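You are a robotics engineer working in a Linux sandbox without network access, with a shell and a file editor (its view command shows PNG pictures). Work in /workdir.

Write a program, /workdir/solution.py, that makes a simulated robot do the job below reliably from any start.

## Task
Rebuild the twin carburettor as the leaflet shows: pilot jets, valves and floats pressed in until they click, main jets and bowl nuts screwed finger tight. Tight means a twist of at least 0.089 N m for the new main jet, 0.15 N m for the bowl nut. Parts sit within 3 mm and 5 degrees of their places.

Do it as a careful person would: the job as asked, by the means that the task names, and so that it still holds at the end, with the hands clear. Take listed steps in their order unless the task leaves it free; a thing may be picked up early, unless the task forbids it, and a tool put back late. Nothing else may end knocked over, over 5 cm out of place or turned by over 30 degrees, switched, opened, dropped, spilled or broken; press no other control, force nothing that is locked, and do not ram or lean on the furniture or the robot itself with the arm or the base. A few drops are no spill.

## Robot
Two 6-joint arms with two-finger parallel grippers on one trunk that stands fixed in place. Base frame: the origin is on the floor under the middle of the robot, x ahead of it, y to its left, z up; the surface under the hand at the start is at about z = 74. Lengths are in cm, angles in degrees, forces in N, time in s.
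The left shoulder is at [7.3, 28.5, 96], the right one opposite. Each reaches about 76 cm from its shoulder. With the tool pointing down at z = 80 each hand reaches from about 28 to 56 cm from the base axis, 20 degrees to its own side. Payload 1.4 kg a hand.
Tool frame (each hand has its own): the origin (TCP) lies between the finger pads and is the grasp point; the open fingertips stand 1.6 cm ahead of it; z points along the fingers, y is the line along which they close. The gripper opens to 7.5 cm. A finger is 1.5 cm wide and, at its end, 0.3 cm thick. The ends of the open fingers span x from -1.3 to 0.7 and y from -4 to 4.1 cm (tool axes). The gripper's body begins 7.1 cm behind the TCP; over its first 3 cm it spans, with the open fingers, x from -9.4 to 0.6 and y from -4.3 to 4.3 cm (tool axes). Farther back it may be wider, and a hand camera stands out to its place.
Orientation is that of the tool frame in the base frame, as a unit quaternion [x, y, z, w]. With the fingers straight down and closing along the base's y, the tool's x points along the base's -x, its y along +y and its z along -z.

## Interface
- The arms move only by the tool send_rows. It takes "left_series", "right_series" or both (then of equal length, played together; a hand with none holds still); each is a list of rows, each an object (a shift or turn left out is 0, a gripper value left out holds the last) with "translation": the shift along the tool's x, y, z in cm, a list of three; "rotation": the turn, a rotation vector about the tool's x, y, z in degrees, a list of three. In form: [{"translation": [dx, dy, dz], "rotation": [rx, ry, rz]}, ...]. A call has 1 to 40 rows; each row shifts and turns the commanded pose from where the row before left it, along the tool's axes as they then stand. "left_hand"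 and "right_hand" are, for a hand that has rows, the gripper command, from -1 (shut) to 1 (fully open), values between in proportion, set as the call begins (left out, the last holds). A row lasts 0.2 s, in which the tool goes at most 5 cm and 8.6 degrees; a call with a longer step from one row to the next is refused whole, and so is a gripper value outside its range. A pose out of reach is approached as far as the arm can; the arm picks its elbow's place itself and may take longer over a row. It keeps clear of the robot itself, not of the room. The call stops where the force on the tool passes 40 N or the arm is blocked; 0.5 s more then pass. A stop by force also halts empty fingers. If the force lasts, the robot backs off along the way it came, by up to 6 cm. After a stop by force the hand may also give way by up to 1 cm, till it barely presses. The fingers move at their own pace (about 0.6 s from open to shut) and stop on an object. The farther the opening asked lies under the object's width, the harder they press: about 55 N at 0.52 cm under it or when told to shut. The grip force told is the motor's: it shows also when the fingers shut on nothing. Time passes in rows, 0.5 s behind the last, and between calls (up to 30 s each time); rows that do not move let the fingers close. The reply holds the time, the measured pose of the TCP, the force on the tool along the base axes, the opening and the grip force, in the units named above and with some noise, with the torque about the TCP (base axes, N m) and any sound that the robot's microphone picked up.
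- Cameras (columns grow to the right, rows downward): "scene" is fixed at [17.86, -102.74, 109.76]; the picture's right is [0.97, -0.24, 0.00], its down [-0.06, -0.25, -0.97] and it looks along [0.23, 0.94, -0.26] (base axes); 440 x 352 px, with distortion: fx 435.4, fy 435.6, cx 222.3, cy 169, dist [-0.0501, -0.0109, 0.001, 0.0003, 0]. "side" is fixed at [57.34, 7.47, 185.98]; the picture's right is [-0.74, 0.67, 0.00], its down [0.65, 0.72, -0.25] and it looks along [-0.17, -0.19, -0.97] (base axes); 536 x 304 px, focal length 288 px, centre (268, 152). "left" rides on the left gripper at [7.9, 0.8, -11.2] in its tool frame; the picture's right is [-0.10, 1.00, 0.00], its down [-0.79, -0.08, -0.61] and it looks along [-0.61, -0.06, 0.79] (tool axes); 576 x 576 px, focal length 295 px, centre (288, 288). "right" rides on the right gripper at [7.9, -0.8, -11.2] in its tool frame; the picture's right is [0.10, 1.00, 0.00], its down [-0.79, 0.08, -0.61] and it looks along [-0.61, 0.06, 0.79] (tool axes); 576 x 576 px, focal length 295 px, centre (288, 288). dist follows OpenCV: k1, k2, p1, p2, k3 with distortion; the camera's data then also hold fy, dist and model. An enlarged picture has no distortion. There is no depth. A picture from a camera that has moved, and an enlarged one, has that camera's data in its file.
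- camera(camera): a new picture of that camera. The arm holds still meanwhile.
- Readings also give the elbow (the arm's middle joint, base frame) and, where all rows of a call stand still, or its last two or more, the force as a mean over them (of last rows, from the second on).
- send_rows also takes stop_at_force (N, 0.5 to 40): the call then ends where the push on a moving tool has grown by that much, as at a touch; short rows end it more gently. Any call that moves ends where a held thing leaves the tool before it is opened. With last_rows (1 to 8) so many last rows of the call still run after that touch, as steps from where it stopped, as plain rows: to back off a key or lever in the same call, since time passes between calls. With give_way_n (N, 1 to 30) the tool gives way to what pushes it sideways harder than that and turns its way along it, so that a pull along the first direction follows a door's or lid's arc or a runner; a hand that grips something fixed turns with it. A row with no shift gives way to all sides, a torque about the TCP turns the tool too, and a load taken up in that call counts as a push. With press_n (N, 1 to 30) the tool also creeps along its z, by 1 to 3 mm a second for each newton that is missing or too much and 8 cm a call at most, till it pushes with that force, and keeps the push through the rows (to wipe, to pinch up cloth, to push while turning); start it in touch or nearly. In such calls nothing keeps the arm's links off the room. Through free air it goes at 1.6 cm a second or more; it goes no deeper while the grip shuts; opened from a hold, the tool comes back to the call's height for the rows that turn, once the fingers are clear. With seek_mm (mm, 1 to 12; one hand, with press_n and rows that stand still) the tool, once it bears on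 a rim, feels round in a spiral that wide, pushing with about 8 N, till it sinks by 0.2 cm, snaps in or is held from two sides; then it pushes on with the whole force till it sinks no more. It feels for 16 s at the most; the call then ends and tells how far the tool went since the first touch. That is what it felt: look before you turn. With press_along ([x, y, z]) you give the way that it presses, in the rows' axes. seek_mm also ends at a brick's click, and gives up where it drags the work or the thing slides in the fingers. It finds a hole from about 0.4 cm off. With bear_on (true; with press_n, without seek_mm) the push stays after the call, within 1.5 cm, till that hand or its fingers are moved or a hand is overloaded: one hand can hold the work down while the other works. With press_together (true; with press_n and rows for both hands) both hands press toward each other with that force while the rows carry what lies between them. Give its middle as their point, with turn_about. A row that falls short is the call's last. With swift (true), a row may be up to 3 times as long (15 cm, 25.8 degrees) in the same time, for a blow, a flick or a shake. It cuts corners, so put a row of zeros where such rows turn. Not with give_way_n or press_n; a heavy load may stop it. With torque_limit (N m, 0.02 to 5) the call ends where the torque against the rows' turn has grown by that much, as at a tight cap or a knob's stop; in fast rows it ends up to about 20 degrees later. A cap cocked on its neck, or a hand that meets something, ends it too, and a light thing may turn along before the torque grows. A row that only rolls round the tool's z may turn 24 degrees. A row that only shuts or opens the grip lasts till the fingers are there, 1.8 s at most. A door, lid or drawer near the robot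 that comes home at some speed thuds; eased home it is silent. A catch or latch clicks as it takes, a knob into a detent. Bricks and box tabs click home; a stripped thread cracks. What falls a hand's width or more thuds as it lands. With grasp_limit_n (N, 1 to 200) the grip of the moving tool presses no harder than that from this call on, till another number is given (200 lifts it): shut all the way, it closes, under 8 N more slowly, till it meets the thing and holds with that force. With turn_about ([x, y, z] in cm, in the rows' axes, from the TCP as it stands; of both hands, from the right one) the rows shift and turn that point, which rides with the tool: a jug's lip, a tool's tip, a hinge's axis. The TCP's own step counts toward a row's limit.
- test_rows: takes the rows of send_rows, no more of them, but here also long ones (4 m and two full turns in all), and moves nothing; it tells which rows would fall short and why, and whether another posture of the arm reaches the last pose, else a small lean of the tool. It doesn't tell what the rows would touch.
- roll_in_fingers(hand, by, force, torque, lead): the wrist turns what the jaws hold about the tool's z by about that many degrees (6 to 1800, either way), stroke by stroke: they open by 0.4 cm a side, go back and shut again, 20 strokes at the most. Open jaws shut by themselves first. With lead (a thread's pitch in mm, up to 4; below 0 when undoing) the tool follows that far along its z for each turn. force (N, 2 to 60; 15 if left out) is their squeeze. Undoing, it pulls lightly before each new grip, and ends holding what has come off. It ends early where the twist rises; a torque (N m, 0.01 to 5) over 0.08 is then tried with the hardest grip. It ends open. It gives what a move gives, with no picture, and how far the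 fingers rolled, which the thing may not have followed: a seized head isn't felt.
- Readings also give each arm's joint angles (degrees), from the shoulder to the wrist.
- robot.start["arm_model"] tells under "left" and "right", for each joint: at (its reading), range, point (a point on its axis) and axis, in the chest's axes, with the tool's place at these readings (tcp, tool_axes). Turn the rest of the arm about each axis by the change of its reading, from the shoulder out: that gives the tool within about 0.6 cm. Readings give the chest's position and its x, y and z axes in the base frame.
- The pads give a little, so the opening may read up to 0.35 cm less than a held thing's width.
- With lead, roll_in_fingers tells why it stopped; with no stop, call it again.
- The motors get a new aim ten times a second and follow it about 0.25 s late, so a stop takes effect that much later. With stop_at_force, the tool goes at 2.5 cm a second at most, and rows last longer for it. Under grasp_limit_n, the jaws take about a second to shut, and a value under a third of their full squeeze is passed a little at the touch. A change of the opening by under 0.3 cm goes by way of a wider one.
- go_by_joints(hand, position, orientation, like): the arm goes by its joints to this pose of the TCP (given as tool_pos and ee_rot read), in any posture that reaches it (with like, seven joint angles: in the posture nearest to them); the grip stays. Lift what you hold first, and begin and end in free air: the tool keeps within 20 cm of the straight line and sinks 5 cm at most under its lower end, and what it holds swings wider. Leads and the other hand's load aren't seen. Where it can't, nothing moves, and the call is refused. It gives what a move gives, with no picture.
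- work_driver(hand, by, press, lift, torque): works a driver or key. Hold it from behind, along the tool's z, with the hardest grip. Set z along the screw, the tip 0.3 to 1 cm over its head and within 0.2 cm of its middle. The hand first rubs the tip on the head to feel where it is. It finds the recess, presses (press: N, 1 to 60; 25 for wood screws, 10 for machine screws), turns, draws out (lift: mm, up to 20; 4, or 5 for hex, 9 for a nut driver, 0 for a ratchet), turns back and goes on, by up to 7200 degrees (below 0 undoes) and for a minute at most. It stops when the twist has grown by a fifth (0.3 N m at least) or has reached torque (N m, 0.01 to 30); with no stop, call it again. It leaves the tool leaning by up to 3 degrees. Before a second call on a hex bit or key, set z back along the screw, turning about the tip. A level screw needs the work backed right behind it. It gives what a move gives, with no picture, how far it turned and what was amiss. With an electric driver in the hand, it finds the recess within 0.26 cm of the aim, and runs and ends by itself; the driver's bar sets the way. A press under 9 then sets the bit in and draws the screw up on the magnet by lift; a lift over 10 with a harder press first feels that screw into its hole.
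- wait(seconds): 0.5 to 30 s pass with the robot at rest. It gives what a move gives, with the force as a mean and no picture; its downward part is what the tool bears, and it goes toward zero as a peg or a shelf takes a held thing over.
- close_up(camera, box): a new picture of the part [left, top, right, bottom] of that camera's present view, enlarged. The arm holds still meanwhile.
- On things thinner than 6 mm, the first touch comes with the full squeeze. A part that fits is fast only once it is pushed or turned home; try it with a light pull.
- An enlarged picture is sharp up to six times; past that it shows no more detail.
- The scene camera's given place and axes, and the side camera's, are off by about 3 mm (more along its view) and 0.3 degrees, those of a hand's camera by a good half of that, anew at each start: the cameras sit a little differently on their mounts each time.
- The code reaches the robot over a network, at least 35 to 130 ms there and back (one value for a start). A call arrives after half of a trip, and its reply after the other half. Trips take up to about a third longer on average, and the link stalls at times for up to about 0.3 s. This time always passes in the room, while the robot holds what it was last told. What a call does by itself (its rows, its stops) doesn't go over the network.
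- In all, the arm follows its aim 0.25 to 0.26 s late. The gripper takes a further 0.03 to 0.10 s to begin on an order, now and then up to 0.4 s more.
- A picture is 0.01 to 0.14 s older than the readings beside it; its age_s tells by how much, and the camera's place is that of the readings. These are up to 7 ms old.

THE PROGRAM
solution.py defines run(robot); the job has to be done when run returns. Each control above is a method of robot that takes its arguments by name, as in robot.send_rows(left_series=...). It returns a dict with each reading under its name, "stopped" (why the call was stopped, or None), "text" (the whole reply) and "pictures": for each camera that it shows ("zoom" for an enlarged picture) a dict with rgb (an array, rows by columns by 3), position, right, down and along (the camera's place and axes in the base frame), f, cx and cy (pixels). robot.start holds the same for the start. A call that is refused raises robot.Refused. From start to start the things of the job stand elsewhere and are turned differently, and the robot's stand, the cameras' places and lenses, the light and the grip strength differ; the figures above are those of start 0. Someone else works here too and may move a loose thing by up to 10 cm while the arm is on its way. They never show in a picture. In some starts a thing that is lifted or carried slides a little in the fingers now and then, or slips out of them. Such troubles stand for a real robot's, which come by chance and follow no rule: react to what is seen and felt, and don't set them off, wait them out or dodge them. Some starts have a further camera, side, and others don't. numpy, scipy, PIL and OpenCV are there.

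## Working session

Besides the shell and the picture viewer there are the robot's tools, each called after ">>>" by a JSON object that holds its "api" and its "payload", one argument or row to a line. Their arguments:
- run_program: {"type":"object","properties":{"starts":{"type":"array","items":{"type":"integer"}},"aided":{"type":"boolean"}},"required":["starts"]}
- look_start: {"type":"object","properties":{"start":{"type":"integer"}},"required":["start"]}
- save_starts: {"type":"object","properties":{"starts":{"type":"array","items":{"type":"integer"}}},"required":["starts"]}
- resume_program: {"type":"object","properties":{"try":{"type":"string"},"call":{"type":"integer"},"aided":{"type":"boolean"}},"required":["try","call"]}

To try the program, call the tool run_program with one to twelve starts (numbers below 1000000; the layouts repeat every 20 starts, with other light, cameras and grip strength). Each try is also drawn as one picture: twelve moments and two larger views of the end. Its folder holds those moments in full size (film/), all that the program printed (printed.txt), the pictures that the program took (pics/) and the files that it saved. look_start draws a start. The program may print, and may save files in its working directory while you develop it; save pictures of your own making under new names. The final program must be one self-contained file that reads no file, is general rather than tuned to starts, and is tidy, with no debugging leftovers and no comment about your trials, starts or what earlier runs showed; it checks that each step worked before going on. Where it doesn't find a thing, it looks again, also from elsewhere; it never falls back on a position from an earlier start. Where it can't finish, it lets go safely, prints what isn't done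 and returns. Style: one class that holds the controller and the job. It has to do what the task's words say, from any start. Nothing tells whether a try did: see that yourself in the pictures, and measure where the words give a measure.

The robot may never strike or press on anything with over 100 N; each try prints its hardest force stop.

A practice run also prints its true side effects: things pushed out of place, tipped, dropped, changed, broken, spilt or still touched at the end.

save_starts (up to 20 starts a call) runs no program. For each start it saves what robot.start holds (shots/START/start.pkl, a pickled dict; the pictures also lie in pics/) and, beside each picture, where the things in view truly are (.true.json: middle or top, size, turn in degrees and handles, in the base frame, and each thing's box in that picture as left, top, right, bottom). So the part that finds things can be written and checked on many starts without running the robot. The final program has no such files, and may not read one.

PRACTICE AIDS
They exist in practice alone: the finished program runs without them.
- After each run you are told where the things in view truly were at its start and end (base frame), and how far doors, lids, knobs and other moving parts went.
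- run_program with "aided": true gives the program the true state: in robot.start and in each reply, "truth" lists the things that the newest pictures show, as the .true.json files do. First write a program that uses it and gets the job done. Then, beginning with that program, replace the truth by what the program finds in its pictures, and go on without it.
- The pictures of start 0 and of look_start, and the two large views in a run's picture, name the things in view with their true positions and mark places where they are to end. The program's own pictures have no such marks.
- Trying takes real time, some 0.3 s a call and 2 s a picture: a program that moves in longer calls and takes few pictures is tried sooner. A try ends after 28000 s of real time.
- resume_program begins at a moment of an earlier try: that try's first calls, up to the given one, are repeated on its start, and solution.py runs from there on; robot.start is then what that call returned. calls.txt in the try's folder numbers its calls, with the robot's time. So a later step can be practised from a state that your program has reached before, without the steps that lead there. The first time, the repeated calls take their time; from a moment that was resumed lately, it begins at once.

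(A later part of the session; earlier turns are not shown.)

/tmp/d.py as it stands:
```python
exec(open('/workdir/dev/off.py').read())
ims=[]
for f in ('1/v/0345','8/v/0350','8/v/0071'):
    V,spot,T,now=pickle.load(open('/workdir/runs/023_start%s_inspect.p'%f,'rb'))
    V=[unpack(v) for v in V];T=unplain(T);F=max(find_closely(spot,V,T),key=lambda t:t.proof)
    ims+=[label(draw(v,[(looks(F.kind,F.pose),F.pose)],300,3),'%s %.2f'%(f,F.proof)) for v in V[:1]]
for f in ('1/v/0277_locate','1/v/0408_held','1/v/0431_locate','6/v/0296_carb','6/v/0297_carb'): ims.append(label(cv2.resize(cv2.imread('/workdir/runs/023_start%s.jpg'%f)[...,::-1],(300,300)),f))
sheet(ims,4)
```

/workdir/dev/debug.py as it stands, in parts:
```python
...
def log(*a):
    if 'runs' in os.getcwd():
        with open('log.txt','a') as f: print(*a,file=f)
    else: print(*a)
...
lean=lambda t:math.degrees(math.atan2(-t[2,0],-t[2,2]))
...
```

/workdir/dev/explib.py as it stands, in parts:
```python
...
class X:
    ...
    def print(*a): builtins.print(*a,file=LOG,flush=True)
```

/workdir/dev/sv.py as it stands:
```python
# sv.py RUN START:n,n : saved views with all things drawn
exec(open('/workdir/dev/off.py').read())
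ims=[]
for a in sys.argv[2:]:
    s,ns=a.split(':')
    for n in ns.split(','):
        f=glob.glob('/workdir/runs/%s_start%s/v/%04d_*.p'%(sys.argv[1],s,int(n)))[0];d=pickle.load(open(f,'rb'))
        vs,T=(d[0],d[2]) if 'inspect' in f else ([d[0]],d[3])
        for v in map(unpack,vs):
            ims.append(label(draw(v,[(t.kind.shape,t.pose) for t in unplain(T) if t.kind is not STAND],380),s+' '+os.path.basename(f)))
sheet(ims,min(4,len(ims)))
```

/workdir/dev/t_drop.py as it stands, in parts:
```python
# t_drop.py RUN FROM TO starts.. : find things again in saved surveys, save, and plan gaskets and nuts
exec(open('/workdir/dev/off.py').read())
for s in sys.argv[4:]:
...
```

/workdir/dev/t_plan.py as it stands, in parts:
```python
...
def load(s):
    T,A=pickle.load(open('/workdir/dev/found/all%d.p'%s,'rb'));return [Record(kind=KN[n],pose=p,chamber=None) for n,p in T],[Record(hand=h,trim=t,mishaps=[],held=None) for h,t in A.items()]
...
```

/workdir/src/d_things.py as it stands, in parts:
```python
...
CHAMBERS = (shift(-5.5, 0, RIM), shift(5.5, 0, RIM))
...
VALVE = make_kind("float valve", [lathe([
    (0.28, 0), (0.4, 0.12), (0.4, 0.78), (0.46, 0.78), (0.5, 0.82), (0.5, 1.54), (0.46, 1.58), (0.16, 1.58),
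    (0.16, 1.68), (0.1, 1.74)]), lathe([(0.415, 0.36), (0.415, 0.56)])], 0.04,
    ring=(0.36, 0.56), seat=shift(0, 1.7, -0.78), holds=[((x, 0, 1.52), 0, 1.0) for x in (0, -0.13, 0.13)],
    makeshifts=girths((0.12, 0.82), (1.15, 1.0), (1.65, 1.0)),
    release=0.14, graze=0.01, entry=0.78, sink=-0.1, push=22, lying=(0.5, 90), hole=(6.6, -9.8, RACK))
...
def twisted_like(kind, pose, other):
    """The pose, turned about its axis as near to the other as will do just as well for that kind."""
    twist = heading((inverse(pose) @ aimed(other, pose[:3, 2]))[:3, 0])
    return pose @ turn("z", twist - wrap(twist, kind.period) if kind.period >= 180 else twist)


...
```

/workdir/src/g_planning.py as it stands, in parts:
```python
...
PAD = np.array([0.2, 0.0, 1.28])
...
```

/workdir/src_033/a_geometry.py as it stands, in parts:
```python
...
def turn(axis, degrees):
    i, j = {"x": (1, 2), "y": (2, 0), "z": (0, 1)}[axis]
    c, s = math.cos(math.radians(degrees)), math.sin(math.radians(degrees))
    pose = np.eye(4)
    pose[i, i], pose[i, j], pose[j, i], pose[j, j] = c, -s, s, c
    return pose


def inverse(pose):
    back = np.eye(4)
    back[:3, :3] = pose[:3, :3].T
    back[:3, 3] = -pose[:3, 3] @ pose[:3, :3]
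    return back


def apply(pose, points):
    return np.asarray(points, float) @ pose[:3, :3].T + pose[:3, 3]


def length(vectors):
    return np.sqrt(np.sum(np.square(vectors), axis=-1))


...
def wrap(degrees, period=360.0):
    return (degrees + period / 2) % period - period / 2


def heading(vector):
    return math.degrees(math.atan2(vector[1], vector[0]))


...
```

```bash
cd /workdir && for d in runs/034_start* runs/027_start*; do echo -n "${d##*start}: "; grep settled $d/log.txt | awk '{n++; s+=$4; if($4>5)b++} END{printf "%d settles mean %.2f, >5: %.0f%%\n",n,s/n,100*b/n}'; done; dev/lg 034 43 121 136 130; dev/lg 034 43 372 384 130; ls runs/034_start43/pics | grep png | tr '\n' ' ' | cut -c1-50; rm -f pics/m.jpg; python dev/sv.py 034 43:464,468,505,509
```

```text
40: 209 settles mean 2.17, >5: 2%
43: 70 settles mean 2.46, >5: 4%
44: 18 settles mean 1.94, >5: 6%
46: 188 settles mean 2.57, >5: 6%
52: 27 settles mean 1.89, >5: 0%
54: 180 settles mean 2.46, >5: 4%
56: 175 settles mean 1.97, >5: 1%
57: 112 settles mean 2.56, >5: 7%
24: 114 settles mean 1.93, >5: 1%
26: 41 settles mean 2.27, >5: 5%
30: 152 settles mean 2.12, >5: 3%
31: 148 settles mean 1.93, >5: 1%
32: 120 settles mean 2.29, >5: 2%
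36: 36 settles mean 1.81, >5: 0%
37: 57 settles mean 2.32, >5: 7%
121 t206 locate [-.03 -.03 .06] [ .2 -.1 . ] share .71 len 16.6
121 t206 SEATED? [-.02 -.03 .06 .21 -.11 . ]
121 t206 DONE emulsion tube 1 cpu 45 [([54.7, -5.3, 85.7], 1), ([53.3, -16.2, 85.7], 0)]
121 t206 ===== pilot jet 0 0
121 t206 PLAN [46. 16.5 75.6] up 1.00 [r 30/1.17>30/.09 c9 @[52.9 -5.4 84.1]]
123 t214 locate [ .09 -.06 .13] [-.2 .4 . ] share .75 len 13.5
126 t217 settled 3 [-.06 .03 .07]
129 t220 settled 3 [-.03 -.05 -.06]
130 t220 locate [-.2 .19 .05] [. . .] share .75 len 13.9
132 t222 settled 2 [ .01 -.01 .02]
134 t224 shut .68 46.1 [-.13 -. 1.36]
135 t226 bring 4.69 -.14 [ 25. 45. -20. 39. 16. -29.]
372 t593 board [ .05 -.01 .08] [ .1 -. .1] share .70 len 102.0
374 t595 settled 2 [-.05 -.02 .04]
379 t599 settled 5 [.07 .04 .08]
380 t599 locate [ . -.06 -.02] [-. -.1 -. ] share .83 len 7.3
381 t600 settled 1 [ . .02 -.05]
383 t602 shut .68 45.5 [-.13 -. 1.6 ]
384 t603 bring 2.24 -.05 [ 16. 51. -34. 65. -4. 24.]
000_left.png 000_right.png 000_scene.png 000_side.
```

View /workdir/pics/m.jpg

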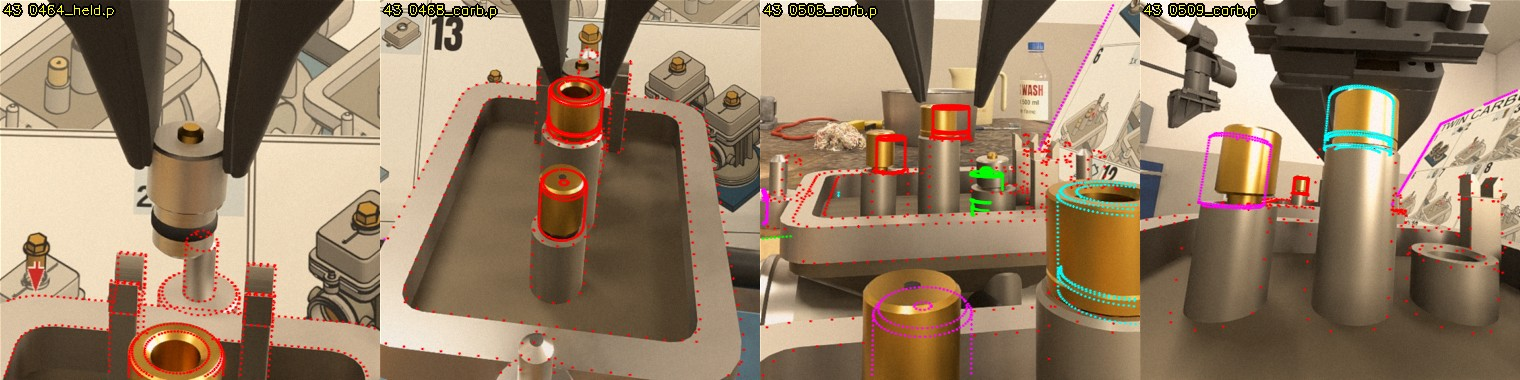

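```bash
cd /workdir && for s in 46 54 57; do echo == $s; awk '/===== float valve/{p=1} /===== main/{p=0} p' runs/034_start$s/log.txt | grep -E "=====|hover|press|rose|SEATED|pop|PLAN|bring" | sed 's/  */ /g;s/\b0\././g;s/ Tz.*//' | cut -c1-130 | awk '/PLAN/{pl=$0;next} /bring/{b=$0;next} /hover/{print pl; print b; h=1} /=====/{h=0} h' | head -26; done; grep " carb " runs/034_start57/log.txt | sed 's/  */ /g;s/\[ /[/g;s/ \]/]/g' | awk '{y=$9; gsub(/\]/,"",y); if (y>0.5||y<-0.5) print}' | head
```

```text
== 46
270 t478 PLAN [43.2 12.1 75.6] up 1.00 [r 30/1.01>30/-.00 c23 @[58. -6.1 84. ]]
287 t536 bring 11.21 .0 [ 27. 58. -45. 50. -14. 26.]
299 t547 hover [-.02 -.05] h 1.08 tilt .2 F [-.2, -.6, -.8]
302 t554 press 4 [-.09 -.03] h .26 tilt .2 F [-1.59, -.46, 5.87]
303 t556 press 7 [-.12 -.04] h .12 tilt .1 F [.09, .38, 10.0]
304 t559 press 10 [-.19 -.03] h -.38 tilt .1 F [.16, .56, 11.98]
307 t565 rose [-.03 .03 .17] .91
309 t569 rose [ .23 -.19 2.08] 1.15
315 t581 SEATED? [-.08 .18 .05 -1.06 -.44 . ]
317 t581 SEATED? [ .05 -.03 -.01 -.18 -.35 . ]
317 t581 PLAN [ 47.1 -49.5 74.8] up 1.00 [r 20/.98>20/.07 c11 @[ 57.6 -17.1 84. ]]
333 t606 bring 8.03 .03 [ 14. 55. -41. 57. -5. 16.]
343 t614 hover [ .05 -.04] h .90 tilt .1 F [.0, -.7, -.6]
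346 t621 press 4 [-.04 .01] h .33 tilt .0 F [-1.92, -.57, 5.41]
347 t623 press 7 [-.08 .02] h .16 tilt .4 F [-1.45, -.12, 8.92]
348 t625 press 10 [-.12 -.08] h -.09 tilt .6 F [-2.57, -.37, 10.78]
349 t627 press 13 [-.14 -.11] h -.18 tilt .2 F [-1.28, .05, 13.95]
352 t634 rose [.26 .1 3.02] 1.14
357 t636 SEATED? [-.09 .03 .15 .36 -.53 . ]
360 t641 SEATED? [-.04 -.1 .19 .7 -.23 . ]
363 t645 SEATED? [-.07 -.07 .09 .23 -.5 -. ]
365 t645 SEATED? [ .01 .06 .03 .11 -.79 . ]
== 54
183 t283 PLAN [ 28.7 -26.4 74.8] up 1.00 [r 25/.98>25/.06 c11 @[49.6 -1.9 83.8]]
199 t325 bring 6.41 .04 [ 34. 46. -24. 44. -9. 19.]
208 t332 hover [ .03 -.01] h 1.11 tilt .3 F [2.4, 1.5, -.3]
210 t337 press 4 [-.12 .03] h .36 tilt .3 F [-1.34, -.65, 6.7]
211 t340 press 7 [-.14 -.04] h .15 tilt .1 F [-.78, .09, 8.89]
212 t342 press 10 [-.19 -.06] h -.36 tilt .4 F [-.12, .24, 11.13]
215 t348 rose [ .12 -.03 3.11] 1.15
217 t348 SEATED? [-.05 -.01 -.02 .15 .19 -. ]
219 t348 SEATED? [-.04 -.02 . -.23 .31 . ]
311 t557 PLAN [36.1 28.2 78.4] up 1.00 [l 5/1.32>5/.11 c8 @[47.1 8.8 83.9]]
327 t585 bring 4.44 .11 [-31. 45. -23. 68. -5. 95.]
336 t592 hover [.02 .03] h .94 tilt .4 F [-.2, -.8, .2]
338 t596 press 4 [.1 .04] h .37 tilt .3 F [-.21, .39, 6.49]
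339 t598 press 7 [.1 . ] h .22 tilt .3 F [.61, -.11, 9.06]
340 t600 press 10 [ .13 -.04] h -.29 tilt .4 F [.04, .07, 9.31]
343 t605 rose [.07 .11 3.1 ] 1.15
345 t605 SEATED? [-.09 -.01 .04 -.01 -.2 -. ]
347 t605 SEATED? [ .04 -.02 .04 -.26 -.18 . ]
== 57
199 t326 PLAN [33.2 27.8 74.9] up 1.00 [l 25/1.12>25/.04 c15 @[56.9 6.9 84.2]]
219 t384 bring 10.06 .0 [-25. 57. -44. 52. 2. 2.]
230 t393 hover [.08 .02] h 1.28 tilt .1 F [-1.1, .1, .6]
233 t400 press 4 [-.14 .01] h .26 tilt .2 F [-2.07, .99, 6.02]
234 t402 press 7 [-.16 -.03] h .12 tilt .5 F [-.3, .62, 9.39]
235 t405 press 10 [-.22 -.01] h -.36 tilt .7 F [-1.94, .74, 10.98]
238 t411 rose [ .29 -.06 2.59] 1.16
243 t414 SEATED? [-.13 .14 .06 .61 .33 -. ]
245 t414 SEATED? [-.02 .04 .02 .36 -.41 . ]
366 t721 PLAN [ 35.8 -17.7 78.4] up 1.00 [r 25/.67>25/.04 c16 @[52.6 -3.7 84. ]]
381 t769 bring 10.04 .05 [ 32. 58. -46. 63. -19. 51.]
393 t779 hover [ .04 -.02] h 1.22 tilt .2 F [-1.0, -.7, -.2]
395 t784 press 4 [-.1 .04] h .24 tilt .1 F [-2.41, -1.7, 4.13]
396 t786 press 7 [-.12 .02] h .05 tilt .3 F [.61, .29, 8.21]
397 t789 press 10 [-.2 .06] h -.18 tilt .6 F [-1.64, -1.12, 9.52]
398 t791 press 13 [-.23 .04] h -.66 tilt .8 F [.24, .61, 12.11]
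401 t798 rose [.19 .25 3.46] 1.16
407 t809 SEATED? [-.07 .19 .04 -.81 -.07 -. ]
409 t809 SEATED? [ .03 .02 -. .13 -.3 -. ]
77 t168 carb [0. 0.06 0.02] [-0.1 -0. -0.] share 0.70 len 191.5
93 t187 carb [-0.01 -0.09 0.04] [0.1 -0. -0.1] share 0.69 len 187.7
150 t263 carb [-0.34 -0.13 -0.15] [-0.1 -0.2 -0.2] share 0.72 len 106.0
163 t280 carb [-0.02 -0.01 -0.03] [-0. 0. -0.1] share 0.74 len 108.8
221 t385 carb [-0.43 -0.25 -0.14] [0. -0.1 -0.2] share 0.66 len 124.0
242 t414 carb [-0.03 -0.03 0.06] [0.1 0. -0.] share 0.62 len 236.8
382 t769 carb [0.39 0.26 0.24] [-0.1 -0. -0.1] share 0.71 len 112.4
386 t773 carb [0.01 -0.08 0.] [0. 0.1 -0.] share 0.77 len 81.9
406 t809 carb [-0.38 -0.09 -0.18] [0.1 -0.3 -0.] share 0.67 len 126.4
408 t809 carb [0. 0.01 0.01] [0. -0. -0.] share 0.67 len 137.6
```

```bash
cd /workdir && cat > dev/t_valve.py <<'E'
exec(open('/workdir/dev/off.py').read())
for d in sorted(glob.glob('/workdir/runs/02[3-7]_*')+glob.glob('/workdir/runs/03[4-9]_*')+glob.glob('/workdir/runs/04*')):
    if not os.path.exists(d+'/log.txt') or d.split('/')[-1]<(sys.argv+['0'])[1]: continue
    L=open(d+'/log.txt').read().split('\n');inv=False;held=carb=None
    for i,l in enumerate(L):
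        if '=====' in l: inv='valve' in l;held=None;force=None
        if not inv: continue
        if ' held ' in l and 'share' in l: held=int(l.split()[0])
        if ' carb ' in l: carb=int(l.split()[0])
        if ' press ' in l: force=l.split()[3]
        if ' rose ' in l and force and held:
            h=pickle.load(open(glob.glob(d+'/v/%04d_held.p'%held)[0],'rb'));c=pickle.load(open(glob.glob(d+'/v/%04d_carb.p'%carb)[0],'rb'))
            grip=inverse(h[0]['tool'])@h[2];seat=min((c[2]@k@VALVE.seat for k in CHAMBERS),key=lambda s:length((s-c[0]['tool'])[:3,3]))
            T=inverse(seat)@twisted_like(VALVE,seat,c[0]['tool']@grip)@inverse(grip);yaw=wrap(heading(T[:3,1])-180);p=apply(turn('z',90-heading(T[:3,1]))@T,PAD)
            print(d.split('/')[-1][:3],d.split('start')[-1],'yaw %4.0f lean %3.0f pad u %.2f z %.2f'%(yaw,lean(T),p[0],p[2]),'F',force,'POP' if any('pop' in x for x in L[i-3:i]) else '',re.sub(' +',' ',l.split('rose')[1]));force=None
E
python dev/t_valve.py
```

```text
023 1 yaw  -80 lean  30 pad u 0.08 z 1.46 F 13   [0.06 0.22 0.18] 1.04
023 1 yaw   80 lean  33 pad u -0.06 z 1.38 F 4   [-0.09 -0.27 2.12] 1.76
023 19 yaw -100 lean  10 pad u 0.08 z 1.35 F 10   [-0.07 -0.01 0.18] 1.09
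023 19 yaw  140 lean  51 pad u -0.23 z 1.53 F 13   [0.05 0.03 1.98] 1.12
023 2 yaw -179 lean   9 pad u -0.12 z 1.16 F 22   [-0.2 -0.22 2.14] 1.76
023 2 yaw -100 lean  10 pad u 0.06 z 1.53 F 10   [-0.13 0.03 2.42] 1.09
023 2 yaw  180 lean  21 pad u 0.01 z 1.48 F 13   [0.03 0.05 2.83] 1.05
023 5 yaw   80 lean  30 pad u -0.03 z 1.46 F 10   [-0.02 -0.03 0.17] 1.09
023 5 yaw   30 lean  10 pad u 0.01 z 1.52 F 10   [-0.06 -0.01 2.64] 1.05
023 8 yaw   30 lean  10 pad u -0.01 z 1.46 F 13   [-0.1 0.02 2.93] 1.05
023 8 yaw   80 lean  55 pad u -0.20 z 1.39 F 10   [ 0.11 -0.06 2.42] 1.08
026 1 yaw  -25 lean  13 pad u 0.03 z 1.43 F 10   [-0.02 0. 3.19] 1.15
026 1 yaw   35 lean  10 pad u -0.12 z 1.49 F 10   [0.19 0. 3.07] 1.15
026 10 yaw  -40 lean  10 pad u 0.25 z 1.43 F 10   [ 0.24 -0.01 3.35] 1.15
026 10 yaw   30 lean  15 pad u 0.07 z 1.45 F 10   [0.13 0.09 3.47] 1.15
026 11 yaw   35 lean  10 pad u 0.06 z 1.68 F 10   [0.16 0.15 3.46] 1.16
026 15 yaw   30 lean  16 pad u 0.01 z 1.44 F 10   [-0.07 0.19 3.19] 1.17
026 15 yaw   45 lean   5 pad u 0.16 z 1.59 F 10   [0.13 0. 3.05] 1.14
026 17 yaw   -0 lean  30 pad u -0.06 z 1.60 F 13   [ 0.14 -0.08 3.4 ] 1.15
026 6 yaw    0 lean  34 pad u -1.71 z 1.22 F 16   [-0.04 0.19 2.8 ] 1.77
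026 6 yaw    0 lean  32 pad u -0.06 z 1.63 F 10   [0.15 0.15 3.11] 1.16
026 6 yaw   -0 lean  25 pad u -0.09 z 1.48 F 13   [0.09 0.05 2.96] 1.16
027 24 yaw  -40 lean   7 pad u 0.03 z 1.53 F 10   [-0.01 0.14 2.99] 1.15
027 24 yaw   40 lean   5 pad u 0.08 z 1.51 F 10   [0.08 0.01 3.14] 1.15
027 26 yaw   -0 lean  31 pad u 0.04 z 1.50 F 10   [-0.01 0.04 0.16] 0.91
027 30 yaw   45 lean   5 pad u 0.16 z 1.46 F 10   [ 0.02 -0.02 3.21] 1.16
027 30 yaw  -25 lean  16 pad u 0.11 z 1.59 F 10   [0.23 0.13 3.5 ] 1.16
027 31 yaw   40 lean  10 pad u 0.17 z 1.54 F 10   [-0. 0.01 3.44] 1.18
027 31 yaw   40 lean  10 pad u 0.26 z 1.50 F 10   [-0.01 0.08 3.07] 1.18
027 32 yaw  -35 lean   6 pad u 0.33 z 1.54 F 10   [0.05 0.21 2.96] 1.17
027 32 yaw   40 lean   5 pad u 0.07 z 1.50 F 10   [-0.04 0.03 3.04] 1.15
027 36 yaw  -35 lean  10 pad u 0.16 z 1.54 F 10   [0.01 0.11 3.28] 1.16
027 37 yaw    0 lean  25 pad u 0.08 z 1.65 F 13   [-0. -0.07 0.78] 1.15
034 40 yaw   25 lean  15 pad u 0.04 z 1.47 F 10   [0.08 0.07 3.24] 1.15
034 40 yaw   35 lean  10 pad u 0.02 z 1.51 F 10   [0.06 0.05 3.21] 1.15
034 43 yaw    0 lean  30 pad u 0.10 z 1.55 F 10   [-0.28 0.15 0.19] 0.9
034 46 yaw   -0 lean  30 pad u 0.03 z 1.52 F 10   [-0.03 0.03 0.17] 0.91
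034 46 yaw   -0 lean  20 pad u -0.20 z 1.36 F 13   [0.26 0.1 3.02] 1.14
034 54 yaw  179 lean  25 pad u 0.12 z 1.55 F 10   [ 0.12 -0.03 3.11] 1.15
034 54 yaw   40 lean   5 pad u 0.07 z 1.52 F 10   [0.07 0.11 3.1 ] 1.15
034 56 yaw   35 lean  10 pad u 0.12 z 1.58 F 10   [ 0.01 -0. 3.05] 1.15
034 56 yaw   40 lean   5 pad u 0.08 z 1.51 F 10   [0.01 0.01 3.11] 1.15
034 57 yaw   -5 lean  25 pad u -0.03 z 1.50 F 10   [ 0.29 -0.06 2.59] 1.16
034 57 yaw    0 lean  24 pad u -0.04 z 1.53 F 13   [0.19 0.25 3.46] 1.16
```

```bash
cd /workdir && wc -c src/*
```

```text
  7887 src/a_geometry.py
  5775 src/b_shapes.py
  8402 src/c_vision.py
 12688 src/d_things.py
  4599 src/e_calibration.py
 18804 src/f_finding.py
 15811 src/g_planning.py
  8291 src/h_control.py
 23968 src/i_handling.py
  5463 src/j_job.py
111688 total
```

```bash
cd /workdir && cat src/j_job.py
```

```text
    # ------------------------------------------------------------ the job

    def next_carry(self, kind, chamber):
        """The part for this chamber and its next carry; of two parts, each goes where it is the easier to bring."""
        def chain(part, to, relays):
            return best_chain(self.arms.values(), self.others(part), part, self.seat_of(kind, to), relays)

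        def trouble(part, to):
            distance = length((part.pose - self.seat_of(kind, to))[:3, 3])
            return min(40, chain(part, to, 0).cost) + distance / 20 - 100 * (distance < 5 and to == chamber)

        parts = self.loose(kind)
        if len(parts) > 1:
            parts.sort(key=lambda part: trouble(part, chamber) - trouble(part, 1 - chamber))
        for part in parts:
            if carries := chain(part, chamber, 3).carries:
                self.show("plan", part, carries)
                return part, carries[0], len(carries) == 1
        self.make_room(parts[0])
        raise RuntimeError(f"a board was in the way of the {kind.name}")

    def fetch(self, kind, chamber):
        """Brings a part of that kind over its seat; gives the arm that holds it."""
        for _ in range(8):
            part, carry, last = self.next_carry(kind, chamber)
            arm = self.use(carry.hand)
            if not self.pick(arm, part, carry):
                continue
            self.bring(arm, seat_station if last else rest_station, carry.end.pose)
            if last:
                return arm
            self.put_down(arm, carry.end.pose)
        raise RuntimeError(f"the {kind.name} does not get to its seat")

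    def install(self, kind, chamber):
        part = self.fitted(kind, chamber)
        if part is None:
            arm = self.fetch(kind, chamber)
            part = arm.held
            self.insert(arm, chamber)
            part.chamber = chamber
        else:
            arm = self.take_head(part) if kind.twist else self.press_again(part)
        if kind.twist:
            arm = self.screw(arm)
        else:
            self.let_go(arm, kind.release, 3)
        self.check_seated(arm, part)
        if kind is VALVE:
            self.check_seated(self.arm_at_work(), self.fitted(TUBE, chamber))

    def free_hand(self, arm):
        """After a failure: draws the hand up, and sets what it still holds down on a free spot."""
        part = arm.held
        arm.mishaps.append(arm.tool)
        self.send(arm, [arm.tool], rest=8)
        if part and arm.opening < part.width / 2:
            arm.held, self.things = None, self.others(part) if part.chamber is None else self.things
        elif part and (part.chamber is not None or arm.opening > part.width):
            self.let_go(arm, part.kind.release, 2)
        self.send(arm, [forward(arm.hand, within_reach(arm.hand, raised(arm.tool, 3)))], pace=0.8)
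        if arm.held:
            self.attempt(self.locate_held, arm)
            station, way = best_refuge(arm, self.others(part))
            self.travel(arm, raised(way.tool, station.lift))
            self.put_down(arm, station.pose)

    def free_hands(self):
        """Tells whether both hands could be emptied and drawn clear."""
        return all([any(self.attempt(self.free_hand, arm) for _ in range(3))
                    for arm in self.arms.values() if arm.held or arm.tool[2, 3] < BENCH + RIM + 8])

    def attempt(self, step, *arguments):
        """Tells whether the step worked out."""
        try:
            step(*arguments)
        except (RuntimeError, self.robot.Refused) as failure:
            print("Setback:", failure)
            self.trace("SETBACK", failure)
            return False
        return True

    def do_step(self, kind, chamber, attempt):
        """Installs a part; it looks over the bench first where none is known, and now and then after a setback."""
        self.trace("=====", kind.name, chamber, attempt)
        count = sum(thing.kind is kind for thing in self.things)
        if (count < 2 or attempt % 3 == 2) if attempt else not (self.loose(kind) or self.fitted(kind, chamber)):
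            self.search(kind, attempt)
        if self.loose(kind) or self.fitted(kind, chamber):
            self.install(kind, chamber)
        else:
            self.look_in_seat(kind, chamber)
        self.save(kind, chamber)

    def look_in_seat(self, kind, chamber):
        """A part that is nowhere on the bench may be in its seat after all."""
        part = Record(kind=kind, pose=self.seat_of(kind, chamber), chamber=chamber, done=False)
        self.things.append(part)
        self.check_seated(None, part)
        part.done = not kind.twist

    def steps_left(self):
        return [step for step in itertools.product(LEAFLET_ORDER, (0, 1)) if not getattr(self.fitted(*step), "done", False)]

    def rebuild(self):
        attempts = collections.Counter()
        while left := self.steps_left():
            kind, chamber = left[0]
            attempt = attempts[kind.name, chamber]
            attempts[kind.name, chamber] += 1
            if attempt == 10 or not (self.attempt(self.do_step, kind, chamber, attempt) or self.free_hands()):
                break
        if not any(arm.held for arm in self.arms.values()):
            self.attempt(self.use, None)
        print("Not done: " + ", ".join(f"{HANDS[chamber]} {kind.name}" for kind, chamber in left) if left
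              else "The carburettor is rebuilt.")


def run(robot):
    Rebuilder(robot).rebuild()
```

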